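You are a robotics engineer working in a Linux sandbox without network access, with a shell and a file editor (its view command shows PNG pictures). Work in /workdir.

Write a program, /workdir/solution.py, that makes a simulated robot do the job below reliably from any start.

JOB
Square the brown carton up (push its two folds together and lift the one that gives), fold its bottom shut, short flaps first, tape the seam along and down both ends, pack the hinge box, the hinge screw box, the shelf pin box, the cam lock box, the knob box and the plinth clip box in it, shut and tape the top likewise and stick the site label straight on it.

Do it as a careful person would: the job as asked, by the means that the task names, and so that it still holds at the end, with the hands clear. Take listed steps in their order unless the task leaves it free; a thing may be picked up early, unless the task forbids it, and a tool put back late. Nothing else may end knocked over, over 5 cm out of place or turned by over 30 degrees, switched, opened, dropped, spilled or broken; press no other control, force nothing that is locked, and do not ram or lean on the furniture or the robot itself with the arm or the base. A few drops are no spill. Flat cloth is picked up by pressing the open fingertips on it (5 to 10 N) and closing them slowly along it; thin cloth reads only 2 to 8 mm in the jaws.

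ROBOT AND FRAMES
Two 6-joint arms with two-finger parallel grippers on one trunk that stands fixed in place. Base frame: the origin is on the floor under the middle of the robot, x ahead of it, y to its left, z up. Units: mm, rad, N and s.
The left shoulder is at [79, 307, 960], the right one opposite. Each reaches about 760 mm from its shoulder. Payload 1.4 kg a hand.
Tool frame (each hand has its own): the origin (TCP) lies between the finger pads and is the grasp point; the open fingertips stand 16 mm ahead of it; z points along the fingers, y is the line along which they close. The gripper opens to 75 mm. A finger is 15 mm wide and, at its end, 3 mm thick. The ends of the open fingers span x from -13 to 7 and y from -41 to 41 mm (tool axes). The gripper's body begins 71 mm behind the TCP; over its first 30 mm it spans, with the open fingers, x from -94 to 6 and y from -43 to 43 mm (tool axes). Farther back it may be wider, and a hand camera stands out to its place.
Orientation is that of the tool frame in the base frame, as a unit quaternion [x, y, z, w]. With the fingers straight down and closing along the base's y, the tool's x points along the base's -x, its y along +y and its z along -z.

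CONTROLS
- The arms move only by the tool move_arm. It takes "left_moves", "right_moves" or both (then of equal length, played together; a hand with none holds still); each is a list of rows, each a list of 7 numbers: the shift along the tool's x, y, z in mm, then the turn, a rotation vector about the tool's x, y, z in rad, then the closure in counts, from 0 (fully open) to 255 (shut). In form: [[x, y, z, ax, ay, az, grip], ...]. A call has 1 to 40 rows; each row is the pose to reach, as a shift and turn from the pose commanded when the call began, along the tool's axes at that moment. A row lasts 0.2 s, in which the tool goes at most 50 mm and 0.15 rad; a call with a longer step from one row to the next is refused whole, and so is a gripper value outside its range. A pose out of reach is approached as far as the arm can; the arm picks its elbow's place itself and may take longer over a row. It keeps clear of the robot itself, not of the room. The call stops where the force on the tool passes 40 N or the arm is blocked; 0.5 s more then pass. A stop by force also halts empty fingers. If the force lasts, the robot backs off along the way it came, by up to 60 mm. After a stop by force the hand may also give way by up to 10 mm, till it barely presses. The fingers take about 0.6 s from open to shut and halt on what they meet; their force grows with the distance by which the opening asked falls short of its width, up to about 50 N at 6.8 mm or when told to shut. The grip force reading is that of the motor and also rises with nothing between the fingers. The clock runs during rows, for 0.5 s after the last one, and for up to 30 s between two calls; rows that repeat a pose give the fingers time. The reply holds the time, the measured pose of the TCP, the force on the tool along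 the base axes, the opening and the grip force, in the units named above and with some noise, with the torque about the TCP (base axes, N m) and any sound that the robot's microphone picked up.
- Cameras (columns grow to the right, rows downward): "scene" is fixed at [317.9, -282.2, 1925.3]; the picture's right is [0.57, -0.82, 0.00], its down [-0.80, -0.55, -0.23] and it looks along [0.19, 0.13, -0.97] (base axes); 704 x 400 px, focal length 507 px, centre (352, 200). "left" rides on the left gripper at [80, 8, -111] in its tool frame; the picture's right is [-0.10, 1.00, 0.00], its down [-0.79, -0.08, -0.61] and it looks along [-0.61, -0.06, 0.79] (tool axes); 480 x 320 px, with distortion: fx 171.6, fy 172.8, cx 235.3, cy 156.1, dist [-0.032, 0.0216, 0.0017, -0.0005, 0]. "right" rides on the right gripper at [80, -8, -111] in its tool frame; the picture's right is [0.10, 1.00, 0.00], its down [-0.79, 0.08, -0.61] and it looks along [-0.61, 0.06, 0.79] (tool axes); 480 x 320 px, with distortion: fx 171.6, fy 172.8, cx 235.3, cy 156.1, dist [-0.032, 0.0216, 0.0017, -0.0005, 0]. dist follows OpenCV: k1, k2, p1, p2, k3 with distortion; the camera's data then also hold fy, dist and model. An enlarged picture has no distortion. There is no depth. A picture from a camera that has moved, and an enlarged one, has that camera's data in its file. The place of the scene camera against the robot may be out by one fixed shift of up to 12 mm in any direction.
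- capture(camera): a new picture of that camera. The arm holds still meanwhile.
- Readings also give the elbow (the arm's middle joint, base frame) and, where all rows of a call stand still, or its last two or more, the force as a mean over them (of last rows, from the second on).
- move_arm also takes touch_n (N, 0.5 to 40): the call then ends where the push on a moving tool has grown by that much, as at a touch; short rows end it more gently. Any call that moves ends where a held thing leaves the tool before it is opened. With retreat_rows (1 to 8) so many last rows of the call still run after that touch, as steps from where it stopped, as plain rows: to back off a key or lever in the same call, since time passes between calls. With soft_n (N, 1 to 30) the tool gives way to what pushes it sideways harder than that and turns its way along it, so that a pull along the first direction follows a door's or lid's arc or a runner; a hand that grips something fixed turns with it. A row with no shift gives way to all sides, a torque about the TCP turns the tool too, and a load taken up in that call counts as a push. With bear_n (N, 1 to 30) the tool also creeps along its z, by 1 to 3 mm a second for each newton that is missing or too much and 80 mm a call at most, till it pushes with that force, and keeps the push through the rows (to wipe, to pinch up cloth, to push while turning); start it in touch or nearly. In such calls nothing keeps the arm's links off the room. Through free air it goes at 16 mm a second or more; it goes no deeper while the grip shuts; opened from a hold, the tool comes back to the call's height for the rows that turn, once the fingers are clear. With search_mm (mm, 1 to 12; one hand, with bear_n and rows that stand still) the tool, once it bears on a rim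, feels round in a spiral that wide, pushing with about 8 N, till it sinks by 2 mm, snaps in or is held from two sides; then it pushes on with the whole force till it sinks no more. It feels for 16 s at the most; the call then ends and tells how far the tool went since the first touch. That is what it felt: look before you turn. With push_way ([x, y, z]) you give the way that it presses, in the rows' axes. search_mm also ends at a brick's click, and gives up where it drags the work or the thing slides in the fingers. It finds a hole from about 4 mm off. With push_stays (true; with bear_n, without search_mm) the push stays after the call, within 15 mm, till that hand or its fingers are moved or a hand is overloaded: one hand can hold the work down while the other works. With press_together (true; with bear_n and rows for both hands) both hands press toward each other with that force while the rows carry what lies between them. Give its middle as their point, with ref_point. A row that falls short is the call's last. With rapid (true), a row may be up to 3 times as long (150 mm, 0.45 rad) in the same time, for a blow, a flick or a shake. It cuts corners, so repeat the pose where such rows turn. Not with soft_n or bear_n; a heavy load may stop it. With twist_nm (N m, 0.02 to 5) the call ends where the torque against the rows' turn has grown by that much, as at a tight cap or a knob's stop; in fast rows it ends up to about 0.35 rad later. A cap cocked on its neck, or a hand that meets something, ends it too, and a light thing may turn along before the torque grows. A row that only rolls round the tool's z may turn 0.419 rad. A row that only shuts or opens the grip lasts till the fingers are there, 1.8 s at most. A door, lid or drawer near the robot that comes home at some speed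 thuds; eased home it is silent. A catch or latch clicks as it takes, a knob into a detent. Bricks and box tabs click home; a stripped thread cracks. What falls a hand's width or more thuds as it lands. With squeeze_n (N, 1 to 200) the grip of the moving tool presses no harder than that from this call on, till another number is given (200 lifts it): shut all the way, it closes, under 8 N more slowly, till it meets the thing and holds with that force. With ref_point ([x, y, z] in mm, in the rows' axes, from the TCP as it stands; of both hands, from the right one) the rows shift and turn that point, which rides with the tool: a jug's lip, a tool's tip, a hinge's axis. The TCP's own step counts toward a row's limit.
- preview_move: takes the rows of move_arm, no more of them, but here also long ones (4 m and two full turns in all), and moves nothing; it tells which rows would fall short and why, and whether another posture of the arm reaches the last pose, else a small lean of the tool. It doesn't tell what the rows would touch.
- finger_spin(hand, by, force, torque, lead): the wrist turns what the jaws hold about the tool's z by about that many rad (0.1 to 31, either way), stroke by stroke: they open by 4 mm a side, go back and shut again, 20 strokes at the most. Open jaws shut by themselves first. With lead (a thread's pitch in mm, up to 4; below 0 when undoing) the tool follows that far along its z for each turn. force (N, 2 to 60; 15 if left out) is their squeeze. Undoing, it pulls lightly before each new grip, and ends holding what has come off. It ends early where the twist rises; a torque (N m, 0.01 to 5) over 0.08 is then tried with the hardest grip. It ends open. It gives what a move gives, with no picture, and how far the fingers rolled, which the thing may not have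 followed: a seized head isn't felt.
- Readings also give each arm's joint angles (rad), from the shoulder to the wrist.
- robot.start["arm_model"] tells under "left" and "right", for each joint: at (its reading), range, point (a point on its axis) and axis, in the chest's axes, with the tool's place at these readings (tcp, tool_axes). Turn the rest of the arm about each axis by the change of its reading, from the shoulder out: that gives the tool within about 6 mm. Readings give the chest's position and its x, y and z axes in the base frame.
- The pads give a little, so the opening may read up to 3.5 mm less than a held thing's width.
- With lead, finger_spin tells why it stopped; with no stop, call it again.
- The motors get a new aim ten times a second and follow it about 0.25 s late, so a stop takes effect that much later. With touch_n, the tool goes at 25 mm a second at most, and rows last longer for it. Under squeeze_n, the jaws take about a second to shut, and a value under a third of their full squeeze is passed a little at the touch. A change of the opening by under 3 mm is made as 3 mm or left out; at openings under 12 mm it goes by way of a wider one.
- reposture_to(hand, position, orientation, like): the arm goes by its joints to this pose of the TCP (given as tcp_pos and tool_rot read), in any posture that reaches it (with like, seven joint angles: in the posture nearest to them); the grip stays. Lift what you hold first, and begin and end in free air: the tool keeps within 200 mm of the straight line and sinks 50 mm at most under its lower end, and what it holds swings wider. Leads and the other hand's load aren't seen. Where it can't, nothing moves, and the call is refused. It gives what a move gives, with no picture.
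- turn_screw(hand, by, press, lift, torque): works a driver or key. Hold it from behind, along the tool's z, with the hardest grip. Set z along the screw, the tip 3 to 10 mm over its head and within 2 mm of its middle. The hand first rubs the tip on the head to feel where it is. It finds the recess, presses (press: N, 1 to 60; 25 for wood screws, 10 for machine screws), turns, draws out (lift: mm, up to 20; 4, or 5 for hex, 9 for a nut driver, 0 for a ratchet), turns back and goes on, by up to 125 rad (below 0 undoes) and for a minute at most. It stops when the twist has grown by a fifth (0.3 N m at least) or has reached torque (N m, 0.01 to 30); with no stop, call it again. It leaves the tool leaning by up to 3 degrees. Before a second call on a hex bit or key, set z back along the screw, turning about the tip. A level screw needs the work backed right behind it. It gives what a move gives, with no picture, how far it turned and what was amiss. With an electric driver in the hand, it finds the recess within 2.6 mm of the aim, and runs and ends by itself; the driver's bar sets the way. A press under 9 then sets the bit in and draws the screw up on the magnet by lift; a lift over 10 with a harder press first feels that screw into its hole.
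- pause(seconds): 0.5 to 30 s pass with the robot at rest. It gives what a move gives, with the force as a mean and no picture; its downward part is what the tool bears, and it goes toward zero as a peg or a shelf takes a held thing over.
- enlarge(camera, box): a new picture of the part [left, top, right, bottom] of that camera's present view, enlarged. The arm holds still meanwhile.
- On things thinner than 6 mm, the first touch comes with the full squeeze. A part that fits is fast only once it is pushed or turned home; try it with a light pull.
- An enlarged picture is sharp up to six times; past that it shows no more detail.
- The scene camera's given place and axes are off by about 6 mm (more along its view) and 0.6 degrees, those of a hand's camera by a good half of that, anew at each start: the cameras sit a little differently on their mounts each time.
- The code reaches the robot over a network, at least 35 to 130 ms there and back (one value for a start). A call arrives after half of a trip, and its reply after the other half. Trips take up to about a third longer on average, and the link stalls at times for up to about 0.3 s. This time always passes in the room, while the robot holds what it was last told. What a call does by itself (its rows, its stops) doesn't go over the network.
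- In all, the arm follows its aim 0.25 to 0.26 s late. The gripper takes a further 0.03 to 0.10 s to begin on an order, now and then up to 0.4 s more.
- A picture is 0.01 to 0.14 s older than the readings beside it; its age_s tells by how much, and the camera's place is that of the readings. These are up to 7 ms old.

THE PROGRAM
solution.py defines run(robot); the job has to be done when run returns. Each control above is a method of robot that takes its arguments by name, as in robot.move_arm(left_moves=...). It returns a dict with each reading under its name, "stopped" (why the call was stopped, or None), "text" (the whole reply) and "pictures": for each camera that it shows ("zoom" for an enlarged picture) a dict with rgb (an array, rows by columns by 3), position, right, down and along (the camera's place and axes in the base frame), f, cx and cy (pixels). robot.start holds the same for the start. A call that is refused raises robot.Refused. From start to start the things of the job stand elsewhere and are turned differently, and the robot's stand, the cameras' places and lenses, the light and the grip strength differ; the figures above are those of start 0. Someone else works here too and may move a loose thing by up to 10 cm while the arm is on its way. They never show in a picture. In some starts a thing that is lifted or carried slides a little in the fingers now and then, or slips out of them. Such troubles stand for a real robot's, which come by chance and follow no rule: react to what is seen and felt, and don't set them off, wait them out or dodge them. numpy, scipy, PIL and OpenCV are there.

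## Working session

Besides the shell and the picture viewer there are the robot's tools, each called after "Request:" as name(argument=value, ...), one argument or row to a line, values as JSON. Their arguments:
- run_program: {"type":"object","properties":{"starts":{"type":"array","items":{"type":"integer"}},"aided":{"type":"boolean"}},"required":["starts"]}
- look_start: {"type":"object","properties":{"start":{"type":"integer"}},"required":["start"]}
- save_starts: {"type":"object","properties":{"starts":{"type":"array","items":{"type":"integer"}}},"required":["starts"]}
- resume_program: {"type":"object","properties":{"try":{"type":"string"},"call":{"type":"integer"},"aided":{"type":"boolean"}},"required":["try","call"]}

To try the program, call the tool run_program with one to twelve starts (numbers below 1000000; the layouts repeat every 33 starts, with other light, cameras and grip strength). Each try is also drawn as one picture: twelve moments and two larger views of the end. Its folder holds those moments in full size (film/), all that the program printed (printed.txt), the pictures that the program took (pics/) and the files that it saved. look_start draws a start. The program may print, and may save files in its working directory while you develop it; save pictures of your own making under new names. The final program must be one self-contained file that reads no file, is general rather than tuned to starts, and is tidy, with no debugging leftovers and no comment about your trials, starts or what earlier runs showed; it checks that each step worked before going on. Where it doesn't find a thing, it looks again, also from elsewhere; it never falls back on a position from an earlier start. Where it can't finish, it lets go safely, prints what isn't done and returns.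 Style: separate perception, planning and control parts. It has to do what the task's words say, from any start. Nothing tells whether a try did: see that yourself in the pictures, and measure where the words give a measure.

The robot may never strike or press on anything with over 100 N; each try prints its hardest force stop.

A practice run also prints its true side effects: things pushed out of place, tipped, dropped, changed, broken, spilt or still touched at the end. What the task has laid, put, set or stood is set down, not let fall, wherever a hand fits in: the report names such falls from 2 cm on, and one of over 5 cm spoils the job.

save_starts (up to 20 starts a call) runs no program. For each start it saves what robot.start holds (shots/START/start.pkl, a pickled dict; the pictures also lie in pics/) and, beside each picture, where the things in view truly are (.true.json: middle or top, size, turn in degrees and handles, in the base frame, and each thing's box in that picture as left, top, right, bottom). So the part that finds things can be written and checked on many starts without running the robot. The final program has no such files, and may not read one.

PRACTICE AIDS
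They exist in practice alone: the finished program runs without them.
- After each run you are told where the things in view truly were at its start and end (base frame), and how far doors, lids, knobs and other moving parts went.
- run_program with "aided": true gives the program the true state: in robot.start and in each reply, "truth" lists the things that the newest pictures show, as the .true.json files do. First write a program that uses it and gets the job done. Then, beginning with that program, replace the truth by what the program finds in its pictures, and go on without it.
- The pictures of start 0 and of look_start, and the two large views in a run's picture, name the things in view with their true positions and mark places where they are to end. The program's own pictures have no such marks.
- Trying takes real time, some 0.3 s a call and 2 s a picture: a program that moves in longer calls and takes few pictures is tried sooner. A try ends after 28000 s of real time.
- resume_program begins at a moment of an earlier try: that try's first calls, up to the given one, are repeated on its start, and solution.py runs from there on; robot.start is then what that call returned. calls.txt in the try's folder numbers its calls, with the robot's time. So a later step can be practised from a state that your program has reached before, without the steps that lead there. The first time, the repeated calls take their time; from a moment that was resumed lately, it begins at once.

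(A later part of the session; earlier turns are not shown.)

```bash
cd /workdir/dev; cat e_things.py
```

```text
# ======================================================================================
# Perception: the things of the job
# ======================================================================================

TABLE_HEIGHT = 740.0


class Thing:
    """Something on the table. Its place is a level frame on the table, or None while unknown."""

    colours = ()
    spacing, grid, enough, vaguest, height_doubt = 4.0, 3.0, 0.45, 2.0, 0.1
    strays, turns = 140, np.arange(-48, 49, 8) * DEG
    loose, fallen, taken_from, other_states = True, False, None, ()

    def __init__(self, name, solids=()):
        self.name, self.shape, self.place = name, list(solids), None

    @property
    def home(self):
        return self.taken_from or self.place

    def solids(self):
        """Convex solids, as corners in the frame of its place, that make up what is seen of it."""
        return self.shape

    def corners(self):
        return self.place @ np.vstack(self.solids())

    def blocks(self):
        corners = np.vstack(self.solids())
        return [Block(self.place, corners.min(0), corners.max(0))]

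    def supposed(self, **changes):
        """A copy of it as it would be after these changes."""
        twin = copy.copy(self)
        vars(twin).update(changes)
        return twin

    def fell(self, place):
        """It has got out of a hand, and lies at about this place."""
        self.loose, self.fallen, self.place = True, True, place

    def evidence(self, view):
        return view.likeness(*self.colours)

    def fit(self, sights, frame):
        def solids_of(values):
            x, y, yaw, z = values
            return [Pose.flat(x, y, z, yaw) @ solid for solid in self.solids()]
        return fit_shape(sights, solids_of, (*frame.p[:2], frame.yaw, frame.p[2]), (30, 30, 0.5, self.height_doubt),
                         spacing=self.spacing)

    def adopt(self, values, height):
        self.place = Pose.flat(*values[:2], height, values[2])

    def sights(self, views):
        return [(view, self.evidence(view)) for view in views]

    def spot(self, views, centre, half, yaws):
        """Search a wide part of the table and take the best match as its rough place; False if there is none."""
        score, place = search_shape(self.sights(views), self.solids(), centre, half, yaws, 1.5 * self.grid)[0]
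        self.place = place if score > 0.0 else None
        self.last = round(score, 2)  # dev
        return self.place is not None

    def more_seeds(self, seeds):
        """Further places to start a fit from, if those that the search liked best gave no good one."""
        return [self.place]

    def locate(self, views, centre, half, yaws):
        """Search the views round a point of the table; take the best fit, if there is one, and return it."""
        sights = self.sights(views)
        found = search_shape(sights, self.solids(), centre, half, yaws, self.grid)
        seeds = [frame for score, frame in found if score > 0.05]
        fits = [self.fit(sights, frame) for frame in seeds[:3]]
        if all(fit.agreement < 0.8 for fit in fits):
            fits += [self.fit(sights, frame) for frame in self.more_seeds(seeds)]
        last = [round(float(x), 2) for x in (found[0][0], *sorted([fit.agreement for fit in fits])[-1:])]; was = self.place  # dev
        best = max(fits, key=lambda fit: fit.agreement, default=None)
        if best:
            self.adopt(best.values, centre[2])
            last += [round(best.spread[:2].max(), 1)] * bool(best.spread[:2].max() > 1.5)  # dev
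        seen(self, was, views, last, fits)  # dev
        return best


class Box(Thing):
    """A small printed box with rounded edges; x lies along its length."""

    KINDS = (("hinge box", "blue", (78, 52, 36)), ("hinge screw box", "red", (70, 46, 32)),
             ("shelf pin box", "yellow", (62, 42, 28)), ("cam lock box", "green", (74, 50, 34)),
             ("knob box", "black", (76, 46, 38)), ("plinth clip box", "orange", (68, 44, 34)))
    WEIGHT = 1.0
    turns, faintest, height_doubt, failures = np.arange(-90, 90, 15) * DEG, 0.45, 2.0, ()

    def __init__(self, name, colour, size):
        super().__init__(name)
        self.colours = (colour,)
        self.length, self.width, self.height = size

    @property
    def other_states(self):
        """It may have rolled over, and after a fall it may stand on its end."""
        short, middle, long = sorted((self.length, self.width, self.height))
        sizes = [(long, middle, short), (long, short, middle), *[(middle, short, long)] * self.fallen]
        return [self.supposed(length=length, width=width, height=height)
                for length, width, height in sizes if height != self.height]

    def solids(self):
        half = vec(self.length, self.width, self.height) / 2 - 0.75
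        return [cuboid(-half, half) + EZ * self.height / 2]

    def evidence(self, view):
        """Its colour, with the gaps that its print leaves filled."""
        colour = super().evidence(view)
        filled = np.zeros_like(colour)
        for outline in cv2.findContours((colour > 0.6).astype(np.uint8), cv2.RETR_EXTERNAL, cv2.CHAIN_APPROX_SIMPLE)[0]:
            if self.radius(view, outline) < 70:
                fill_hull(filled, outline[:, 0], 0.8)
        return np.maximum(colour, filled)

    @staticmethod
    def radius(view, outline):
        """How large an outline in a view is at the height of the boxes."""
        middle, radius = cv2.minEnclosingCircle(outline)
        return radius * view.mm_per_pixel(view.at_height(middle, TABLE_HEIGHT + 30))

    def single_out(self, views, centre, half, yaws):
        """Of the patches of its colour, take the one that has its outline; False if none has."""
        unvisited, fits = [(view, np.minimum(evidence, 0.9)) for view, evidence in self.sights(views)], []
        while len(fits) < 5 and all(fit.agreement < 0.7 for fit in fits):
            _, self.place = search_shape(unvisited, self.solids(), centre, half, yaws, 1.5 * self.grid)[0]
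            for view, evidence in unvisited:
                fill_hull(evidence, view.project(self.corners()), 0.3)
            middle = self.corners().mean(0)
            nearest = sorted(views, key=lambda view: (not view.sees(middle), view.mm_per_pixel(middle)))
            fits.append(self.locate(nearest[:5], self.place.p, (25, 25), yaws))
        best = max(fits, key=lambda fit: fit.agreement * (fit.spread[:2].max() < self.vaguest))
        self.adopt(best.values, centre[2])
        self.last = [f'{fit.agreement:.2f}' for fit in fits]  # dev
        return best.agreement > self.enough

    def ends(self):
        """Its place, and the same turned end for end."""
        return self.place, self.place @ Pose.flat(0, 0, 0, math.pi)

    def load(self, place):
        """The box as the load of a hand in whose tool frame it has this place."""
        middle, half = EZ * self.height / 2, vec(self.length, self.width, 0) / 2 - 14
        centres = middle + half * list(itertools.product((-1, 0, 1), (-1, 1), [0]))
        return Load(placed(place, balls_at(centres, self.height / 2 + 3)), self.WEIGHT, place @ middle)

    def missing_from(self, view):
        """True if its place is open to view and it isn't there."""
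        pixels = view.project(plane_grid(self.place.moved(EZ * self.height), (self.length / 2.5, self.width / 2.5), 4))
        seen = sample(view.hidden, pixels, 1.0) < 0.5
        return seen.mean() > 0.3 and sample(self.evidence(view), pixels)[seen].mean() < self.faintest


class DarkBox(Box):
    """The black box. Shadows can be as dark, but their edges are soft."""

    lookalikes, faintest = (), 0.25

    def evidence(self, view):
        """Darkness against the table round it, unclipped so that sharp edges stand out, with its print filled in."""
        red, blue, light = view.tone
        grey = ramp(np.hypot(red, blue), 0.25, 0.12)
        table = np.percentile(np.append(light[(grey > 0.9) & (view.hidden < 0.5)], 0), 70)
        dark = (grey * np.clip(np.clip(table, -0.5, 0) - light, 0, 1.6)).astype(np.float32)
        for corners in self.lookalikes:
            fill_hull(dark, view.project(corners), 0.0)
        filled = np.zeros_like(dark)
        for level in (0.3, 0.6):
            for outline in cv2.findContours((dark > level).astype(np.uint8), cv2.RETR_LIST, cv2.CHAIN_APPROX_SIMPLE)[0]:
                if cv2.contourArea(outline, oriented=True) > 0 and self.radius(view, outline) < 32:
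                    fill_hull(filled, outline[:, 0], 0.9)
        return np.maximum(dark, filled)

    def more_seeds(self, seeds):
        shifts = (0, 0, 0), (0, 15, 0), (0, -15, 0), (17, 0, 0), (-17, 0, 0)
        return [self.place, *(seed.stepped(shift) for seed in seeds for shift in shifts)]


# A part of the carton's inside that is taken, in the carton's frame: its middle, its top and its length along y.
Filling = collections.namedtuple("Filling", "x y top length")


class Carton(Thing):
    """The carton. In its own frame y runs along the seam and z toward the end being worked on.

    While it lies, that end faces the robot. Its spread is the angle between its walls, and its
    flaps are the angles of the left, right, near and far flap of that end. That end is taped
    once tape holds its long flaps, and sealed once a whole strip lies on it.
    """

    HALF_LENGTH, HALF_WIDTH, HALF_HEIGHT, FLAP = 122.0, 87.0, 51.0, 85.0
    LEFT, RIGHT, NEAR, FAR = range(4)
    STILL_FLAT = 10 * DEG
    contents = ()
    colours = ("brown",)
    spacing, grid = 8.0, 5.0

    def __init__(self):
        super().__init__("carton")
        self.lying, self.taped, self.sealed, self.other_end_shut = True, False, False, False
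        self.spread, self.flaps = 2 * DEG, np.zeros(4)
        self.doubt = np.full(5, 0.01)

    def depth(self):
        """From the middle of its walls to its other end."""
        return self.HALF_HEIGHT + (2 if self.other_end_shut else self.FLAP)

    def middle(self):
        """Its own frame, in that of its place."""
        if self.lying:
            return Pose((0, 0, 4 + 85 * math.sin(self.spread)), turn(EY, -math.pi / 2))
        return Pose((0, 0, self.depth()))

    def base(self):
        """While it lies: the frame under the middle of the wall that rests on the table."""
        return self.place.stepped((0, 85 * math.cos(self.spread), 0))

    def opened(self, spread, shift):
        """While it lies: how it would be with another spread, and shifted to the right."""
        return self.supposed(spread=spread, place=self.base().stepped((0, -shift - 85 * math.cos(spread), 0)))

    def laid_down(self, edge):
        """How it would lie with its shut end away from the robot and the end of its lowest flap at this frame."""
        return self.supposed(lying=True, taped=False, sealed=False, other_end_shut=True, spread=math.pi - self.spread,
                             flaps=np.zeros(4), place=edge.stepped((self.FLAP + self.HALF_HEIGHT, 0, 0)))

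    def standing(self, place, other_end_shut):
        return self.supposed(lying=False, spread=math.pi / 2, place=place, other_end_shut=other_end_shut)

    def top(self):
        """While it stands: the frame at the middle of the long flaps' creases."""
        return self.place.stepped((0, 0, self.depth() + self.HALF_HEIGHT))

    def crease(self, flap):
        """While it stands: the frame at the middle of a flap's crease, turned like its wall."""
        across, along = self.spans()
        x, y, _ = (along, -along, -across, across)[flap]
        short = flap in (self.LEFT, self.RIGHT)
        return self.top() @ Pose.flat(x, y, -4 * short, (self.spread - math.pi / 2) * short)

    def spans(self):
        """From its middle to the far wall and to the left wall."""
        sine = math.sin(self.spread)
        return vec(2 + 84 * sine, -85 * math.cos(self.spread), 0), EY * (120 + sine)

    def panels(self):
        """Each wall with its two flaps: their frames in that of its place, and two corners of each."""
        across, along = self.spans()
        for centre, half, height, flap in zip((along, -along, -across, across), (across, -across, along, -along),
                                              (47, 47, 51, 51), self.flaps):
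            wall, width = self.middle() @ Pose.aimed(centre, EZ, half), np.linalg.norm(half)
            leaf = (3 - width, -2, 0), (width - 3, 2, self.FLAP)
            yield wall, (-width, -2, -height), (width, 2, height)
            yield wall @ Pose((0, 0, height), turn(EX, flap)), *leaf
            yield wall @ Pose((0, 0, -height), turn(EX, math.pi / (1 + self.other_end_shut))), *leaf

    def solids(self):
        return [frame @ cuboid(low, high) for frame, low, high in self.panels()]

    def blocks(self):
        """Its panels; till it is shut, also its flaps where they would be had they sprung up again."""
        panels = list(self.panels())
        if self.flaps.min() < 80 * DEG and self.flaps.max() > 20 * DEG:
            panels += list(self.supposed(flaps=np.zeros(4)).panels())[1::3]
        return [Block(self.place @ frame, low, high) for frame, low, high in panels]

    def surrounds(self, point):
        return np.all(np.abs(self.place.inv() @ point)[:2] < (self.HALF_WIDTH, self.HALF_LENGTH))

    def screens(self, eye, point):
        """The corners of each panel that may hide a point from an eye."""
        frames = [(self.place @ frame, cuboid(low, high)) for frame, low, high in self.panels()]
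        return [frame @ corners for frame, corners in frames if np.prod((frame.inv() @ [eye, point])[:, 1]) < 0]

    def looks_sprung(self, flap, views):
        """From 0 to 1: how brown it is beyond the shut carton's outline, where this flap would show if it stood up."""
        frame, low, high = list(self.supposed(flaps=np.full(4, 52 * DEG)).panels())[3 * flap + 1]
        shown = [np.zeros(150)]
        for view in views:
            beyond = np.zeros_like(view.hidden)
            fill_hull(beyond, view.project(self.place @ frame @ cuboid(low, high)))
            fill_hull(beyond, view.project(self.supposed(flaps=np.full(4, 78 * DEG)).corners()), 0.0)
            shown.append(self.evidence(view)[beyond > view.hidden])
        return np.concatenate(shown).mean()

    def balls(self):
        """Small balls all over its board, in the base frame."""
        shares = np.array(list(itertools.product(np.linspace(0, 1, 7), [0.5], (0, 0.5, 1))))
        grids = [self.place @ frame @ (low * (1 - shares) + high * shares) for frame, low, high in self.panels()]
        return balls_at(np.vstack(grids), 3.0)

    def fit(self, sights, frame):
        def solids_of(values):
            place = Pose.flat(*values[:2], frame.p[2], values[2])
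            return [place @ solid for solid in self.supposed(spread=values[3], flaps=values[4:]).solids()]
        return fit_shape(sights, solids_of, (*frame.p[:2], frame.yaw, self.spread, *self.flaps),
                         (30, 30, 0.3, *self.doubt), (20, 12, 6, 3), self.spacing)

    def adopt(self, values, height):
        super().adopt(values, height)
        self.spread, self.flaps = values[3], values[4:]


class Gun(Thing):
    """The tape gun, lying on its plate; x runs from its handle to its head."""

    MIDDLE_HEIGHT, HANDLE_Y = 30.0, -20.0
    ROLL, ROLL_RADIUS, ROLLER = vec(31.5, 5, 30), 53.0, vec(136, -55.5, 30)
    WEIGHT, BALANCE = 4.6, vec(10, 0, 30)
    width = 22.0
    colours = ("scarlet", "amber")
    spacing, grid, vaguest, height_doubt = 6.0, 4.0, 2.5, 4.0
    strays, turns = 330, np.arange(-180, 180, 9) * DEG

    def __init__(self):
        roll = np.vstack([ring(self.ROLL_RADIUS, 24) + self.ROLL + EZ * z for z in (-24, 24.5)])
        super().__init__("tape gun", [roll, cuboid((-156, -31, 18), (-31, -9, 45))])

    @classmethod
    def load(cls, place):
        """The gun as the load of a hand in whose tool frame it has this place."""
        balls = [balls_at(ring(26, 6) + cls.ROLL, 33), balls_at([cls.ROLLER + EZ * z for z in (-16, 0, 16)], 14),
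                 [(100, -35, 22, 20)], balls_at([(x, cls.HANDLE_Y, 30) for x in range(-50, -150, -30)], 18)]
        return Load(placed(place, np.vstack(balls)), cls.WEIGHT, place @ cls.BALANCE)

    @classmethod
    def in_hand(cls, view, place):
        """The gun's place in the tool frame, going by its red hub in a view that is given in that frame.

        From the place given it may have turned about the pads and slid along itself.
        """
        hub, red = ring(35.5, 24) + cls.ROLL + EZ * 26, view.rgb[..., 0] + np.float32(1)

        def slid(values):
            return Pose(np.zeros(3), turn(EY, values[2])) @ place.stepped((*values[:2], 0))

        fit = fit_shape([(view, view.likeness("scarlet") * red / ndimage.maximum_filter(red, 15))],
                        lambda values: [slid(values) @ hub], np.zeros(3), (10, 4, 0.2), (25, 16, 10, 6, 3), 3.0)
        log('   held', fit.values[:2], fit.values[2] / DEG, fit.agreement, 'roller', place.inv() @ slid(fit.values) @ cls.ROLLER - cls.ROLLER)  # dev
        return slid(fit.values) if fit.agreement > 0.5 else place

    def blocks(self):
        return [Block(self.place, (-158, -32, 0), (-20, 0, 46)), Block(self.place, (-20, -45, 0), (82, 57, 58)),
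                Block(self.place, (80, -70, 0), (150, -20, 58))]


class Label(Thing):
    """The site label on its feeder; x runs along it, away from its free end."""

    HEIGHT = 75.0
    FEEDER = (-34, -61, 0), (86, 61, 75)
    PINCH, FREE_LENGTH = vec(-39, 0, 75), 94.0
    width, enough = 0.5, 0.5

    def __init__(self):
        super().__init__("site label", [cuboid((-57, -38, self.HEIGHT), (57, 38, self.HEIGHT + 0.3))])

    def evidence(self, view):
        """White paper, with its print filled in."""
        red, blue, light = view.tone
        paper = ramp(light, -0.45, 0.15) * ramp(np.hypot(red, blue), 0.25, 0.15)
        size = 2 * round(3.0 / view.mm_per_pixel(view.at_height(view.size / 2, 800))) + 1
        return cv2.morphologyEx(paper.astype(np.float32), cv2.MORPH_CLOSE, np.ones((min(size, 21),) * 2, np.uint8))

    def blocks(self):
        return [Block(self.place, (-57, -38, 70), (0, 38, 76))]

    @staticmethod
    def droop(pitch):
        """The slope (degrees) at which it hangs from fingers of this pitch."""
        return pitch + 14 * math.cos(pitch * DEG)

    def load(self, place):
        """The label as the load of a hand in whose tool frame it has this place."""
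        centres = [self.PINCH + (x, y, -x / 2) for x in (20, 60) for y in (-20, 20)]
        return Load(placed(place, balls_at(centres, 28)), 0.01)


class HangingLabel(Label):
    """The label as it hangs in a curve from fingers of some pitch."""

    enough, vaguest, height_doubt = 0.7, 5.0, 2.0

    def __init__(self, place, pitch):
        super().__init__()
        self.place, self.shape = place, []
        start = Pose(self.PINCH, turn(EY, pitch * DEG)) @ (-18, 0, 0)
        for length, bend in ((28, 0), (32, 12), (54, 18)):
            strip = Pose(start, turn(EY, (pitch + bend * math.cos(pitch * DEG)) * DEG))
            self.shape.append(strip @ cuboid((0, -38, 0), (length, 38, 0.3)))
            start = strip @ (length, 0, 0)

    def sights(self, views):
        """Only from above does it stand out against what is behind it."""
        above = self.corners()[:, 2].max() + 60
        return super().sights([view for view in views if view.pose.p[2] > above] or views)


class Card(Thing):
    """The leaning instruction card, known by its brown drawings; x points to its back."""

    LEAN = Pose((0, 0, 0), turn(EY, 27 * DEG))
    DRAWINGS = ((148, 226), (49, 234), (-52, 237), (-151, 239),
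                (148, 142), (49, 145), (-52, 135), (100, 53), (-102, 49))
    grid = 4.0

    def __init__(self):
        disc = Pose.aimed((0, 0, 0), EX, EY) @ ring(28)
        super().__init__("instruction card", [self.LEAN @ (disc + (0, y, z)) for y, z in self.DRAWINGS])

    def evidence(self, view):
        red, blue, _ = view.tone
        return (ramp(red, 0.02, 0.06) * ramp(blue, -0.03, -0.09)).astype(np.float32)

    def blocks(self):
        return [Block(self.place @ self.LEAN, (-5, -215, 0), (60, 215, 302))]


def table_colour(views, height):
    """The colour of the table: the commonest light grey where the work lies."""
    colours = []
    for view in views:
        pixels = view.project(plane_grid(Pose((500, -170, height)), (130, 420), 6))
        colours.append(sample(view.rgb, pixels)[sample(view.hidden, pixels, 1.0) < 0.1].astype(float))
    colours = np.vstack(colours)
    return np.median(colours[(np.ptp(colours, axis=1) < 0.27 * colours.max(1)) & (colours.max(1) > 60)], 0)


def table_edge(views, height, things):
    """The x of the table's near edge: the line, near the nearest thing, at which plain table ends in most views."""
    nearest = min(thing.corners()[:, 0].min() + 35 * isinstance(thing, Carton) for thing in things)
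    points = plane_grid(Pose((nearest - 45, -150, height)), (55, 450), 2)
    steps = np.zeros(points.shape[1])
    for view in views:
        pixels, hidden = view.project(points), view.hidden.copy()
        for thing in things:
            fill_hull(hidden, view.project(thing.corners()))
        red, blue, light = tone = np.array([sample(part.astype(np.float32), pixels) for part in view.tone])
        plain = ndimage.minimum_filter1d(sample(hidden, pixels, 1.0) < 0.1, 9, axis=1)
        plain &= np.roll((np.hypot(red, blue) < 0.08) & (np.abs(light) < 0.4), -5, axis=1)
        change = np.sum(np.clip(ndimage.gaussian_filter1d(tone, 1.0, axis=2, order=1), -0.03, 0.03) * plain, 1)
        steps += np.sqrt(np.linalg.norm(change, axis=0))
    return points[0, np.argmax(steps), 0]


class World:
    """What is known of the table and the things on it."""

    STAND = (Block(Pose(), (-70, -410, 800), (170, 410, 892)), Block(Pose(), (-70, -35, 800), (0, 35, 1800)),
             Block(Pose(), (5, 245, 870), (115, 355, 990)), Block(Pose(), (5, -355, 870), (115, -245, 990)))

    def __init__(self):
        self.height, self.edge, self.leftmost = TABLE_HEIGHT, 170.0, 0.0
        self.carton, self.gun, self.label, self.card = Carton(), Gun(), Label(), Card()
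        self.boxes = [(DarkBox if "black" in kind else Box)(*kind) for kind in Box.KINDS]
        self.surveyed = False

    def things(self):
        things = (self.carton, self.gun, self.label, self.card, *self.boxes)
        return [thing for thing in things if thing.place and thing.loose]

    def loose_boxes(self):
        return [box for box in self.boxes if box.loose]

    def blocks(self, *without):
        """Everything that the arms have to keep clear of; before the survey, all that might be there."""
        table, names = Pose((0, 0, self.height)), [thing.name for thing in without]
        blocks = [Block(table, (170, -1100, -60), (1100, 700, 0 if self.surveyed else 95)), *self.STAND]
        if self.label.place:
            blocks += [Block(self.label.home, *Label.FEEDER)]
        if not self.card.place:
            blocks += [Block(table, (580, -600, 0), (1000, 150, 280))]
        return blocks + [block for thing in self.things() if thing.name not in names for block in thing.blocks()]
```

```bash
cd /workdir/dev; cat m_rig.py z_job.py
```

```text
# ======================================================================================
# Control: the robot's calls in terms of real poses in the base frame
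# ======================================================================================

# A row of a call: the real pose aimed at, the opening, and the pose that the robot is told for it.
Row = collections.namedtuple("Row", "aim opening told")


class Hand:
    """What one hand was told and what it reads."""

    def __init__(self, side):
        self.side, self.arm = side, Arm(side)
        self.read = self.told = self.aim = self.gap = None
        self.opening, self.in_step = OPEN, False
        self.set_free()

    def set_free(self):
        self.thing, self.grasp, self.load, self.busy = None, None, Load(), False

    def take(self, thing, grasp):
        self.thing, self.grasp, self.load, self.busy = thing, grasp, thing.load(grasp.grasp().inv()), True

    def lose_aim(self, read):
        self.told, self.aim, self.in_step = read, self.arm.real(read), False

    def holds(self, thing):
        return abs(self.gap - thing.width) < 9

    def place_of_load(self, height):
        """The place at this height straight under what the hand carries."""
        pose = self.at @ self.grasp.grasp().inv()
        return Pose.flat(*pose.p[:2], height, pose.yaw)

    @property
    def at(self):
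        return self.arm.real(self.read)

    def push(self, part=TIP):
        """The force that a part of the hand exerts, judged by how far the soft arm is held off its aim."""
        return self.arm.push(self.read, self.told, part, self.load)

    def shape(self):
        """Balls that cover the hand and its load, in the tool frame."""
        return np.vstack([hand_balls(self.gap), self.load.balls])

    def balls(self):
        return arm_balls(self.arm, self.arm.joints(self.read) + self.arm.offsets, self.shape())


class Rig:
    """Turns paths of the hands into the robot's calls."""

    ROW_TIME, LONGEST_ROW = 0.2, (48.0, 0.144)

    def __init__(self, robot):
        self.robot, self.heard = robot, []
        self.hands = {side: Hand(side) for side in SIDES}
        self.left, self.right = self.hands.values()
        self.note(robot.start)
        for hand in self.hands.values():
            hand.told = hand.aim = hand.read

    def note(self, reply):
        for side, hand in self.hands.items():
            hand.read = Pose(reply[side + "_tcp_pos"], Rotation.from_quat(reply[side + "_tool_rot"]).as_matrix())
            hand.gap = reply[side + "_finger_gap"]
        for sounds in re.findall("heard: (.*)", reply["text"]):
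            self.heard += sounds.split(", ")
        return reply

    def move(self, speed=200.0, spin=0.6, settle=0, left=None, right=None, **options):
        """Go through waypoints, each a step, a pose or an opening."""
        paths = {hand: self._waypoints(hand, path)
                 for hand, path in ((self.left, left), (self.right, right)) if path is not None}
        rows = self._rows(paths, speed, spin)
        for hand in rows:
            rows[hand] += rows[hand][-1:] * settle
            allowed = min(-0.03, hand.arm.room(hand.aim) - 0.01)
            if any(hand.arm.room(pose) < max(allowed, -0.5) for pose, _ in rows[hand]):
                raise Trouble(f"the {hand.side} hand cannot reach that far")
            rows[hand] = [Row(aim, opening, hand.arm.reading(aim)) for aim, opening in rows[hand]]
        while any(rows.values()):
            rows = self._shortened(rows)
            count = min(self._rows_in_one_call(hand, rows[hand]) for hand in rows)
            done = self._play({hand: rows[hand][:count] for hand in rows}, options)
            rows = {hand: rows[hand][done:] for hand in rows}

    @staticmethod
    def _waypoints(hand, path):
        points = [(hand.aim, hand.opening)]
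        for goal in path if isinstance(path, list) else [path]:
            aim, opening = points[-1]
            if isinstance(goal, (Pose, Step)):
                step = Step(goal) if isinstance(goal, Pose) else goal
                aim, goal = hand.arm.aim(step, hand.load), step.opening
            points.append((aim, opening if goal is None else goal))
        return points

    def _rows(self, paths, speed, spin):
        """Cut the hands' paths into rows of equal time, keeping the hands in step."""
        count = max(map(len, paths.values()))
        paths = {hand: path + path[-1:] * (count - len(path)) for hand, path in paths.items()}
        times = [0.0]
        for k in range(1, count):
            gaps = np.array([path[k - 1][0].gap(path[k][0]) for path in paths.values()])
            needed = (gaps / (speed, spin)).max() / self.ROW_TIME
            times.append(times[-1] + (needed if needed > 1e-6 else 1.0))
        rows = {hand: [] for hand in paths}
        for place in np.interp(np.linspace(0, times[-1], math.ceil(times[-1]) + 1)[1:], times, range(count)):
            k = max(1, math.ceil(place - 1e-9))
            for hand, path in paths.items():
                rows[hand].append((path[k - 1][0].toward(path[k][0], place - k + 1), path[k][1]))
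        return rows

    @staticmethod
    def _shortened(rows):
        """Cut rows that are too long into parts, such as the first one after a stop."""
        pairs = {hand: list(zip([Row(hand.aim, hand.opening, hand.told), *steps], steps))
                 for hand, steps in rows.items()}
        gaps = np.array([[a.told.gap(b.told) for a, b in each] for each in pairs.values()])
        counts = 1 + (gaps / Rig.LONGEST_ROW).max(axis=(0, 2)).astype(int)
        return {hand: [Row(a.aim.toward(b.aim, share), b.opening, a.told.toward(b.told, share))
                       for (a, b), count in zip(each, counts) for share in np.linspace(0, 1, count + 1)[1:]]
                for hand, each in pairs.items()}

    @staticmethod
    def _rows_in_one_call(hand, rows):
        for count, row in enumerate(rows[:40]):
            if hand.aim.gap(row.aim)[1] > 2.0:
                return count
        return min(40, len(rows))

    def _play(self, rows, options):
        """One call; returns the number of rows that it did."""
        moves = {}
        for hand, steps in rows.items():
            shifts = [hand.told.inv() @ row.told for row in steps]
            moves[hand.side + "_moves"] = [[*shift.p.tolist(), *rotvec(shift.R).tolist(), self._closure(row.opening)]
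                                           for shift, row in zip(shifts, steps)]
        resting = {hand: hand.read for hand in self.hands.values() if hand not in rows}
        try:
            reply = self.note(self.robot.move_arm(**moves, **options))
        except self.robot.Refused as refusal:
            raise Trouble(f"a move was refused: {refusal}") from refusal
        news = " ".join(line for line in reply["text"].split("\n") if re.search("^stopped in|out of reach", line))
        last_row = re.search(r"row (\d+)", news)
        done = min(int(last_row[1]) if last_row else math.inf, *map(len, rows.values()))
        for hand, steps in rows.items():
            hand.aim, hand.opening, hand.told = steps[done - 1]
        if reply["stopped"] or news:
            named = [self.hands[side] for side in re.findall("(left|right) hand", news)] or rows
            for hand in rows if reply["stopped"] else named:
                hand.lose_aim(hand.read)
            if reply["stopped"]:
                self._press_on(resting)
            if "left the tool" not in news or any(hand.load.weight for hand in named):
                raise Trouble(news or reply["stopped"])
        return done

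    def _press_on(self, resting):
        """A stop also makes the robot aim a resting hand at where it stood; one that was pressing has to go on."""
        for hand, read in resting.items():
            aim = hand.aim
            hand.lose_aim(read)
            if hand.busy and not hand.thing:
                self.move(100, **{hand.side: aim})

    @staticmethod
    def _closure(opening):
        return round(255 * (1 - min(max(opening / OPEN, 0), 1)))

    def travel(self, hand, step, blocks, speed=220.0):
        """Go through free air to a step, round the blocks and the other arm."""
        opening = hand.opening if step.opening is None else step.opening
        shape = hand.shape() if opening == hand.opening else np.vstack([hand.shape(), hand_balls(opening)])
        obstacles = Obstacles(blocks, self.hands[other(hand.side)].balls())
        way = plan_way(hand.arm, hand.at, step.pose, shape, obstacles, 25.0)
        if way is None:
            raise Barred(f"there is no free way for the {hand.side} hand")
        self.move(speed, **{hand.side: [Step(pose, opening) for pose in way]})
        self.get_in_step(hand)

    def stop_pushing(self, hands):
        if hands:
            with contextlib.suppress(Trouble):
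                self.move(**{hand.side: hand.at for hand in hands})

    def let_go(self, hand):
        """Open the fingers if they hold something, and back off along them."""
        hand.set_free()
        opening = min(hand.gap + 20, OPEN) if hand.gap > hand.opening + 0.3 else hand.opening
        ways = [hand.at.stepped(-EZ * back).moved(EZ * up) for back, up in ((55, 15), (55, 0), (25, 0), (0, 25))]
        with contextlib.suppress(Trouble):
            way = next((way for way in ways if hand.arm.room(way) > 0.02), hand.at)
            self.move(100, **{hand.side: [opening, opening, way]})

    def get_in_step(self, hand):
        """After a stop the robot's own aim is only roughly known; a move by the joints sets it anew."""
        if not hand.in_step:
            with contextlib.suppress(self.robot.Refused):
                self.note(self.robot.reposture_to(hand=hand.side, position=hand.told.p.tolist(),
                                                  orientation=Rotation.from_matrix(hand.told.R).as_quat().tolist()))
                hand.in_step = True


# ======================================================================================
# The job
# ======================================================================================

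class Job:
    """Does the steps in their order, each until it has worked."""

    def __init__(self, robot):
        self.rig, self.world = Rig(robot), World()
        self.eyes = Lookout(self.rig, self.world)
        self.planner = Planner({side: hand.arm for side, hand in self.rig.hands.items()}, self.world)
        self.equip()  # dev
    def equip(self):  # dev
        self.squarer, self.turner, self.taper = Squarer(self), Turner(self), Taper(self)
        self.folder, self.packer, self.labeller = Folder(self), Packer(self), Labeller(self)

    def persist(self, step, look_again=None, attempts=4):
        """Do a step; after a trouble let go, look again and have another go."""
        hands = [hand for hand in self.rig.hands.values() if not hand.busy]
        for left in reversed(range(attempts)):
            try:
                return step()
            except Trouble as trouble:
                log('TROUBLE', self.rig.robot.n, trouble); peek()  # dev
                Skill(self).recover(hands)
                if not left or any(hand.thing and not hand.holds(hand.thing) for hand in self.rig.hands.values()):
                    raise
                print(f"Trying again, since {trouble}.")
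                if isinstance(trouble, Barred):
                    self.eyes.clear_away([hand for hand in hands if not hand.busy])
                if look_again:
                    look_again()

    def set_carton_right(self):
        self.folder.look_again()
        self.persist(self.turner.straighten, self.folder.look_again, 2)

    def seal(self):
        if not self.world.carton.sealed:
            self.turner.straighten()
            self.folder.crease_far_flap()
            self.folder.shut()
            self.taper.tape()

    def withdraw(self):
        self.eyes.clear_away(self.rig.hands.values())

    def steps(self):
        """For each step: what it is for, the step, how to look again after a trouble, and how often to try."""
        turner, folder, taper = self.turner, self.folder, self.taper
        carton, gun, label = (functools.partial(self.eyes.find, thing)
                              for thing in (self.world.carton, self.world.gun, self.world.label))

        def closing(end):
            folds = folder.bend_short_flaps, folder.tuck_left_flap, folder.crease_far_flap
            return [(f"fold the {end}", turner.straighten, folder.look_again, 3),
                    *((f"fold the {end}", fold, self.set_carton_right, 4) for fold in folds),
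                    (f"tape the {end}", self.seal, folder.look_again, 4)]

        return [("find the things", self.eyes.survey, None, 2),
                ("square the carton up", self.squarer.square, self.squarer.look_again, 7),
                ("stand the carton up", turner.stand_up, carton, 4),
                ("lay the tape gun ready", taper.park_gun, gun, 4),
                *closing("bottom"),
                ("lay the tape gun ready", taper.retrieve_gun, gun, 4),
                *(("turn the carton over", step, carton, 4)
                  for step in (turner.lay_down, turner.stand_up, turner.straighten)),
                ("pack the boxes", self.packer.pack, None, 1),
                *closing("top"),
                ("stick the label on", self.labeller.stick, label, 3),
                ("smooth the label down", self.labeller.smooth, carton, 3),
                ("put the tape gun back", taper.return_gun, gun, 4),
                ("take the hands away", self.withdraw, None, 2)]

    def run(self):
        steps = self.steps()
        for done, (_, *step) in enumerate(steps):
            if not dev_step(self, done, step[0]): continue  # dev
            try:
                self.persist(*step)
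            except Exception as trouble:
                log('GAVE UP', self.rig.robot.n, trouble if isinstance(trouble, Trouble) else traceback.format_exc())  # dev
                with contextlib.suppress(Trouble):
                    Skill(self).recover(self.rig.hands.values())
                    self.withdraw()
                undone = dict.fromkeys(purpose for purpose, *_ in steps[done:])
                print(f"Stopped, since {trouble}. Not done: {', '.join(undone)}.")
                return
        print("The carton is packed, taped and labelled.")


def run(robot):
    return begin(robot).run()  # dev
    Job(robot).run()
```

```bash
cd /workdir/dev; cat h_planner.py
```

```text
# ======================================================================================
# Planning: where to do what
# ======================================================================================

def ease_of_all(*manoeuvres):
    return min(manoeuvre.ease for manoeuvre in manoeuvres)


class Planner:
    """Suits the manoeuvres to the world and picks the places for them."""

    GOOD = 0.45

    def __init__(self, arms, world):
        self.arms, self.world, self.rated = arms, world, {}

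    def suit(self, manoeuvre, *touched, balls=None):
        return manoeuvre.suited(self.arms, Obstacles(self.world.blocks(*touched), balls))

    def supposing(self, **things):
        """A planner for the world as it would be with these things changed."""
        planner = copy.copy(self)
        planner.world = copy.copy(self.world)
        vars(planner.world).update(things)
        return planner

    def room_round(self, balls, *touched):
        """The least distance of some balls from what stands on the table."""
        return Obstacles(self.world.blocks(*touched)[1:]).gaps(balls).min()

    def places(self, xs, ys, yaws):
        return [Pose.flat(x, y, self.world.height, yaw) for x, y, yaw in itertools.product(xs, ys, yaws)]

    def squaring(self, *gone):
        """The anchor and the fork that open the carton where it lies, and the ease of it all."""
        carton = self.world.carton
        base = carton.base()

        @functools.cache
        def after_shift(shift):
            swept = np.vstack([carton.opened(spread * DEG, shift).balls() for spread in (75, 145)])
            room = self.room_round(swept, carton, *gone) / 12
            square = carton.opened(math.pi / 2, shift)
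            strayed = square.supposed(place=square.place.moved((-10, -30, 0)))
            return room if room < 0 else min(room, self.standing_up(square).ease, self.standing_up(strayed).ease + 0.3)

        @functools.cache
        def suited(kind, shift, along):
            return self.suit(kind(base, shift=shift, along=along, spread=carton.spread / DEG), carton, *gone)

        def ease_of(option):
            found = min(after_shift(option[0]), ((base @ (option[1], 125, 0))[0] - self.world.edge - 15) / 10)
            for kind in (Anchor, Fork):
                found = found - 1 if found < 0 else min(found, suited(kind, *option).ease)
            return found

        options = itertools.product((0, 25, 50, 75, 100), (0, -18, 18, -32, 32))
        best, found = choose(options, ease_of, lambda option: option[0] / 500 + abs(option[1]) / 300)
        return suited(Anchor, *best), suited(Fork, *best), found

    def making_room(self, good_enough):
        """Where the gun and then the flat carton have to go for the squaring; None for each that may stay."""
        carton, gun = self.world.carton, self.world.gun
        if self.squaring()[2] > good_enough:
            return None, None

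        def ease_of(place):
            moved = carton.supposed(place=place)
            if place is carton.place:
                return min(self.GOOD, self.squaring(gun)[2]) / self.GOOD
            found = min(self.room_round(moved.balls(), carton, gun) / 10, (place.p[0] - self.world.edge - 95) / 10)
            found = found if found < 0 else min(found, ease_of_all(*self.sliding(place, gun)))
            found = found if found < 0 else min(found, self.supposing(carton=moved).squaring(gun)[2])
            return min(self.GOOD, found) / self.GOOD

        x, y, _ = carton.place.p
        places = self.places(x + vec(0, -35, 35, -70, 70, 100), y + vec(0, -25, -50, 25, 50),
                             {carton.place.yaw, np.clip(carton.place.yaw, -3 * DEG, 8 * DEG)})
        place, _ = choose([carton.place, *places], ease_of,
                          lambda place: 0.1 * (place is not carton.place) + carton.place.gap(place)[0] / 500)
        later = self.supposing(carton=carton.supposed(place=place))
        blocked = later.squaring()[2] < 0.8 * min(self.GOOD, later.squaring(gun)[2])
        blocked |= place is not carton.place and Obstacles(gun.blocks()).gaps(later.world.carton.balls()).min() < 8
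        return self.gun_aside(later) if blocked else None, None if place is carton.place else place

    def sliding(self, goal, *gone):
        carton = self.world.carton
        return [self.suit(Slide(carton.place, goal=goal, side=side), carton, *gone) for side in SIDES]

    def carrying_gun(self, goal):
        """The manoeuvre that lays the gun down at a goal; its ease takes in the room that the gun has there."""
        gun = self.world.gun
        balls = gun.load(goal).balls
        room = min(self.room_round(balls, gun) / 15, (balls[:, 0].min() - self.world.edge + 25) / 20)
        if room < 0:
            return GunCarry(gun.place, ease=room - 1)
        if gun.place not in self.rated:
            self.rated[gun.place] = self.suit(GunCarry(gun.place), gun).ease
        kind = GunCarry if self.rated[gun.place] > 0.05 or abs(gun.place.yaw) < 40 * DEG else GunTurn
        carry = self.suit(kind(gun.place, goal=goal), gun)
        return carry.varied(ease=min(room, carry.ease))

    def gun_aside(self, later):
        gun = self.world.gun

        def ease_of(place):
            moved = gun.supposed(place=place)
            found = min(self.carrying_gun(place).ease, later.room_round(gun.load(place).balls, gun) / 15)
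            found = found if found < 0 else min(found, later.supposing(gun=moved).squaring()[2])
            return min(self.GOOD, found) / self.GOOD

        x, y, _ = gun.place.p
        places = self.places(x + vec(0, -50, 40, -100), y - vec(30, 60, 90, 120), vec(15, 0, -15) * DEG)
        return choose(places, ease_of, lambda place: np.dot(gun.place.gap(place), (1 / 500, 0.2)))[0]

    def holding_gun(self, place):
        return self.suit(GunHold(place), self.world.gun)

    def taping(self, grasp):
        return self.suit(Stroke(self.world.carton.top(), grasp=grasp), self.world.carton)

    def steadying(self, stroke, *touched):
        return self.suit(Steady(stroke.frame), *touched, balls=stroke.balls(self.arms["right"]) + (0, 0, 0, 10))

    def gun_parking(self):
        """Where to lay the gun so that it can be taken for taping and is out of the carton's way.

        If it can't be brought there in one go, a place on the way; None if it is as well off where it is.
        """
        world = self.world
        at_work = [world.carton.standing(self.work_place(shut, world.gun), shut) for shut in (False, True)]
        carton = Obstacles([block for each in (world.carton, *at_work) for block in each.blocks()])

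        def ease_of(place, manoeuvres=(self.holding_gun, self.carrying_gun)):
            found = min(1, (carton.gaps(world.gun.load(place).balls).min() - 30) / 30)
            for manoeuvre in manoeuvres:
                found = found - 1 if found < 0 else min(found, manoeuvre(place).ease)
            return found

        def off_course(place):
            return math.dist(place.p[:2], (410, -550)) / 400

        yaws = vec(35, 45, 55, 65) * DEG
        best, found = choose(self.places(range(380, 501, 30), range(-505, -641, -15), yaws), ease_of, off_course)
        if found < 0:
            yaws = world.gun.place.yaw + vec(0, -25, 25, -50, 50) * DEG
            best, found = choose(self.places((400, 440, 480), (-560, -600, -640), yaws),
                                 lambda place: ease_of(place, [self.carrying_gun]), off_course)
        return best if found > max(0, ease_of(world.gun.place, [self.holding_gun]) + 0.2) else None

    def gun_return(self):
        """Where to put the gun back: as it was found, or as near to that as the hand has room for."""
        home = self.world.gun.home
        places = self.places(*home.p[:2, None] + vec(0, -13, 13, -25, 25), home.yaw + vec(0, 11, -11, -21) * DEG)
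        return choose(places, lambda place: min(1, self.carrying_gun(place).ease / self.GOOD),
                      lambda place: np.dot(home.gap(place), (0.01, 1)))[0]

    def handling(self, place, shut):
        """How easily the arms do their most awkward work on a carton that stands at this place."""
        key, world = (*place.p, place.yaw, shut), self.world
        if key not in self.rated:
            carton, movable = Carton().standing(place, shut), (world.carton, world.gun, *world.boxes)
            stroke = Stroke(carton.top(), grasp=GunHold(None, pitch=105).grasp())
            grasp = BoxGrasp(None, box=world.boxes[0], pitch=84, lean=0, twist=0).grasp()
            awkward = [NearFlap(carton.crease(Carton.NEAR), start=0), FarFlap(carton.crease(Carton.FAR), start=0),
                       RightFlap(carton.crease(Carton.RIGHT)), stroke,
                       *[Stow(place, slot=Pose.flat(30, 0, 7, -math.pi / 2), grasp=grasp)] * shut]
            found = min(self.suit(manoeuvre, *movable).ease for manoeuvre in awkward)
            self.rated[key] = found if found < 0 else min(found, self.steadying(stroke, *movable).ease)
        return self.rated[key]

    def work_place(self, shut, *gone):
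        """Where to stand the carton: well within reach and clear of everything, in the end also of the gun's home."""
        world = self.world
        standing = world.carton.standing(Pose(), shut).balls()
        obstacles = Obstacles(world.blocks(world.carton, *gone)[1:])
        gun_at_home = Obstacles(world.gun.supposed(place=world.gun.home).blocks())

        def ease_of(place):
            balls = placed(place, standing)
            found = min(obstacles.gaps(balls).min() / 30, gun_at_home.gaps(balls).min() / 20 if shut else 1,
                        (place.p[0] - world.edge - 90) / 20)
            return found - 2 if found < 0.2 else min(found, self.handling(place, shut))

        places = self.places(range(425, 501, 15), range(-330, -224, 15), vec(21, 24, 27) * DEG)
        best = Pose.flat(455, -285, world.height, 24 * DEG)
        return choose(places, ease_of, lambda place: np.dot(best.gap(place), (1 / 200, 1)))[0]

    def standing_up(self, carton):
        edge = carton.place.stepped((carton.depth(), -85 * math.cos(carton.spread), 0))
        length = carton.depth() + Carton.HALF_HEIGHT + Carton.FLAP
        landing = EX * (Carton.HALF_WIDTH - (15 if carton.other_end_shut else 0))
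        goal = self.work_place(carton.other_end_shut).stepped(-landing)
        return self.suit(StandUp(edge, goal=goal, length=length, landing=landing), carton)

    def dragging(self):
        """The manoeuvre that takes the standing carton to its work place; None if it is near enough."""
        carton = self.world.carton
        goal = self.work_place(carton.other_end_shut)
        shift, angle = carton.place.gap(goal)
        if shift < 14 and angle < 2.5 * DEG:
            return None
        crease, goal = (each.crease(Carton.NEAR) for each in (carton, carton.supposed(place=goal)))
        left, _, near, _ = carton.flaps / DEG
        drags = [EndDrag(crease, goal=goal, angle=near)] * int(left > 70 and not carton.taped)
        drags += [Drag(crease, goal=goal)] * int(near < 15)
        return max((self.suit(drag, carton) for drag in drags), key=ease_of_all, default=None)

    def laying_down(self):
        """For both hands, the manoeuvre that lays the carton down with its open end toward the robot."""
        world, carton = self.world, self.world.carton
        foot = carton.place.stepped((Carton.HALF_WIDTH, 0, 0))

        @functools.cache
        def suited(goal, side):
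            return self.suit(LayDown(foot, goal=goal, side=side), carton)

        def ease_of(goal):
            laid = carton.laid_down(goal)
            from_edge = laid.corners()[:, 0].min() - world.edge
            found = min(1, self.room_round(laid.balls(), carton) / 40, (from_edge - 5) / 20)
            for side in SIDES:
                found = found - 1 if found < 0 else min(found, suited(goal, side).ease)
            return found if found < 0 else min(found, self.standing_up(laid).ease)

        goals = self.places(range(290, 441, 25), range(-200, -291, -30), vec(5, 14) * DEG)
        best, _ = choose(goals, ease_of, lambda goal: math.dist(goal.p[:2], (365, -245)) / 400)
        return [suited(best, side) for side in SIDES]

    def taking_box(self, box, sides=("right",), kind=BoxGrasp, **given):
        def merit(grasp):
            return grasp.ease - (abs(grasp.pitch - 84) / 4 + abs(grasp.twist)) / 100

        options = [self.suit(kind(end, box=box, side=side, **given), box) for side in sides for end in box.ends()]
        return max(options, key=merit)

    def fetching(self, box, kind=BoxGrasp):
        """The grasps that bring a box into the right hand as its slot needs it: one, or by way of another place."""
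        pitch = 55 if self.slot(box).p[1] < -45 else 84
        direct = self.taking_box(box, pitch=pitch, twist=0)
        if direct.ease > self.GOOD:
            return [direct]
        first = self.taking_box(box, SIDES, kind)

        def laying(goal):
            return self.suit(first.varied(frame=goal, lean=0, twist=0), box)

        def ease_of(goal):
            found = min(1, self.room_round(box.load(goal).balls, box) / 30, (goal.p[0] - self.world.edge - 45) / 15)
            found = found - 2 if found < 0 else min(found, laying(goal).ease)
            moved = box.supposed(place=goal)
            return found - 1 if found < 0 else min(found, self.taking_box(moved, pitch=pitch, twist=0).ease)

        yaws = vec(0, -25, 25, -55, 55, -85, 85) * DEG
        goals = self.places(range(270, 541, 30), range(-90, 211, 30), yaws) + self.places(*box.place.p[:2, None], yaws)
        goal, found = choose(goals, ease_of, lambda goal: math.dist(goal.p[:2], (380, 0)) / 500 + abs(goal.yaw) / 10)
        return [direct] if direct.ease > min(first.ease, found) else [first, laying(goal).varied(ease=found)]

    def nudging(self, box):
        """The nudge that draws a box to where a hand has room to take it."""
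        tightest = min(3, self.room_round(box.load(box.place).balls, box)) - 1

        @functools.cache
        def suited(course, distance):
            start = Pose(box.place.p)
            goal = start.moved(distance * vec(cos(course), sin(course), 0))
            way = [box.place.moved((goal.p - start.p) * share) for share in np.linspace(0, 1, 7)]
            rooms = [self.room_round(box.load(place).balls, box) for place in way]
            on_table = min(goal.p[0] - self.world.edge - 30, self.world.leftmost - goal.p[1])
            found = min(1, min(rooms) - tightest, on_table / 15)
            if found < 0:
                return Nudge(start, box=box, ease=found - 2)
            nudges = [self.suit(Nudge(start, goal=goal, box=box, side=side), box) for side in SIDES]
            nudge = max(nudges, key=ease_of_all)
            if nudge.ease > 0:
                found = min(found, self.taking_box(box.supposed(place=way[-1]), SIDES, spare=20, twist=0).ease)
            return nudge.varied(ease=min(found, nudge.ease))

        options = itertools.product(range(0, 360, 30), (35, 70, 110, 160))
        return suited(*choose(options, lambda option: min(1, suited(*option).ease / 0.7),
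                              lambda option: option[1] / 300)[0])

    def sweeping(self, box):
        """The sweep that topples a box toward where there is most room for it."""
        def rated(side, course):
            sweep = self.suit(Sweep(Pose(box.place.p), side=side, course=course), box)
            ahead = balls_at([sweep.at(along, 20).pose @ TIP for along in (50, 90)], 0.0)
            x, y = ahead[-1, :2]
            room = min(self.room_round(ahead, box), x - self.world.edge, self.world.leftmost + 40 - y)
            return sweep.varied(ease=min(3 * sweep.ease, room / 100))

        return max(itertools.starmap(rated, itertools.product(SIDES, range(0, 360, 30))), key=ease_of_all)

    def next_box(self):
        """The grasps for the first loose box that is easy to fetch, or else the most promising of the awkward ways."""
        def promise(plan):
            first, found = plan[0], ease_of_all(*plan)
            return min(found, first.trust) * 0.75 ** first.box.failures.count(type(first)) if found > 0 else found

        plans = []
        for box in self.world.loose_boxes():
            plans.append(self.fetching(box))
            if promise(plans[-1]) > Nudge.trust + 0.03 and ease_of_all(*plans[-1]) > self.GOOD:
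                return plans[-1]
        for box in self.world.loose_boxes():
            if box.failures or self.taking_box(box, SIDES).ease < Nudge.trust:
                plans += [[self.nudging(box)], self.fetching(box, LeaningGrasp)]
        return max(plans, key=promise)

    def slot(self, box):
        """Where a box goes in the carton: in two rows from the right wall on, then on top of these.

        The left end is used only if need be, since its flap has to be bent far in.
        """
        half, slots = box.length / 2, []
        for side in (-1, 1):
            row = [each for each in self.world.carton.contents if each.x * side > 0]
            for y in (half - 111, -14, *(each.y + each.length / 2 + 9 + half for each in row), 111 - half):
                under = [each for each in row if abs(each.y - y) < each.length / 2 + half + 3]
                z = max((each.top for each in under), default=7)
                steady = not under or any(abs(each.y - y) < each.length / 2 and each.top > z - 16 for each in under)
                rank = (y + half > 111 or z + box.height > 95, y + half > 56, not steady,
                        (1, abs(y + 14)) if under else (0, y > -45, len(row), y == -14))
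                slots.append((rank, Pose.flat(side * (box.width / 2 + 4.5), y, z, -math.pi / 2)))
        return min(slots, key=lambda slot: slot[0])[1]

    def stowing(self, grasp):
        carton = self.world.carton
        return self.suit(Stow(carton.place, slot=self.slot(grasp.box), grasp=grasp.grasp()), carton)

    def labelling(self):
        """How to take the label, and how to lay it along the seam on the near half of the carton's top."""
        world = self.world
        close_work = self.supposing(carton=world.carton.supposed(place=world.carton.place.moved(-6 * EZ)))

        @functools.cache
        def suited(side, twist, roll, way):
            place = world.carton.top() @ Pose.flat(-37, 0, 2 - Label.HEIGHT, way * DEG)
            hold = dict(side=side, twist=twist, roll=roll)
            grasp = self.suit(LabelGrasp(world.label.place, **hold), world.label)
            return grasp, close_work.suit(LabelLaying(place, **hold))

        options = [("left", 0, 90, -90), ("left", 0, -90, -90), ("left", -15, 90, -90), ("left", -30, 90, -90),
                   ("right", -45, 90, 90), ("right", -60, 90, 90), ("right", -30, 90, 90), ("right", 0, -90, -90)]
        best, _ = choose(options, lambda option: ease_of_all(*suited(*option)),
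                         lambda option: 0.04 * options.index(option))
        return suited(*best)

    def dabbing(self):
        label, carton = self.world.label, self.world.carton
        return self.suit(Dab(Pose.flat(*label.place.p[:2], carton.top().p[2] + 2, carton.place.yaw)), carton)
```

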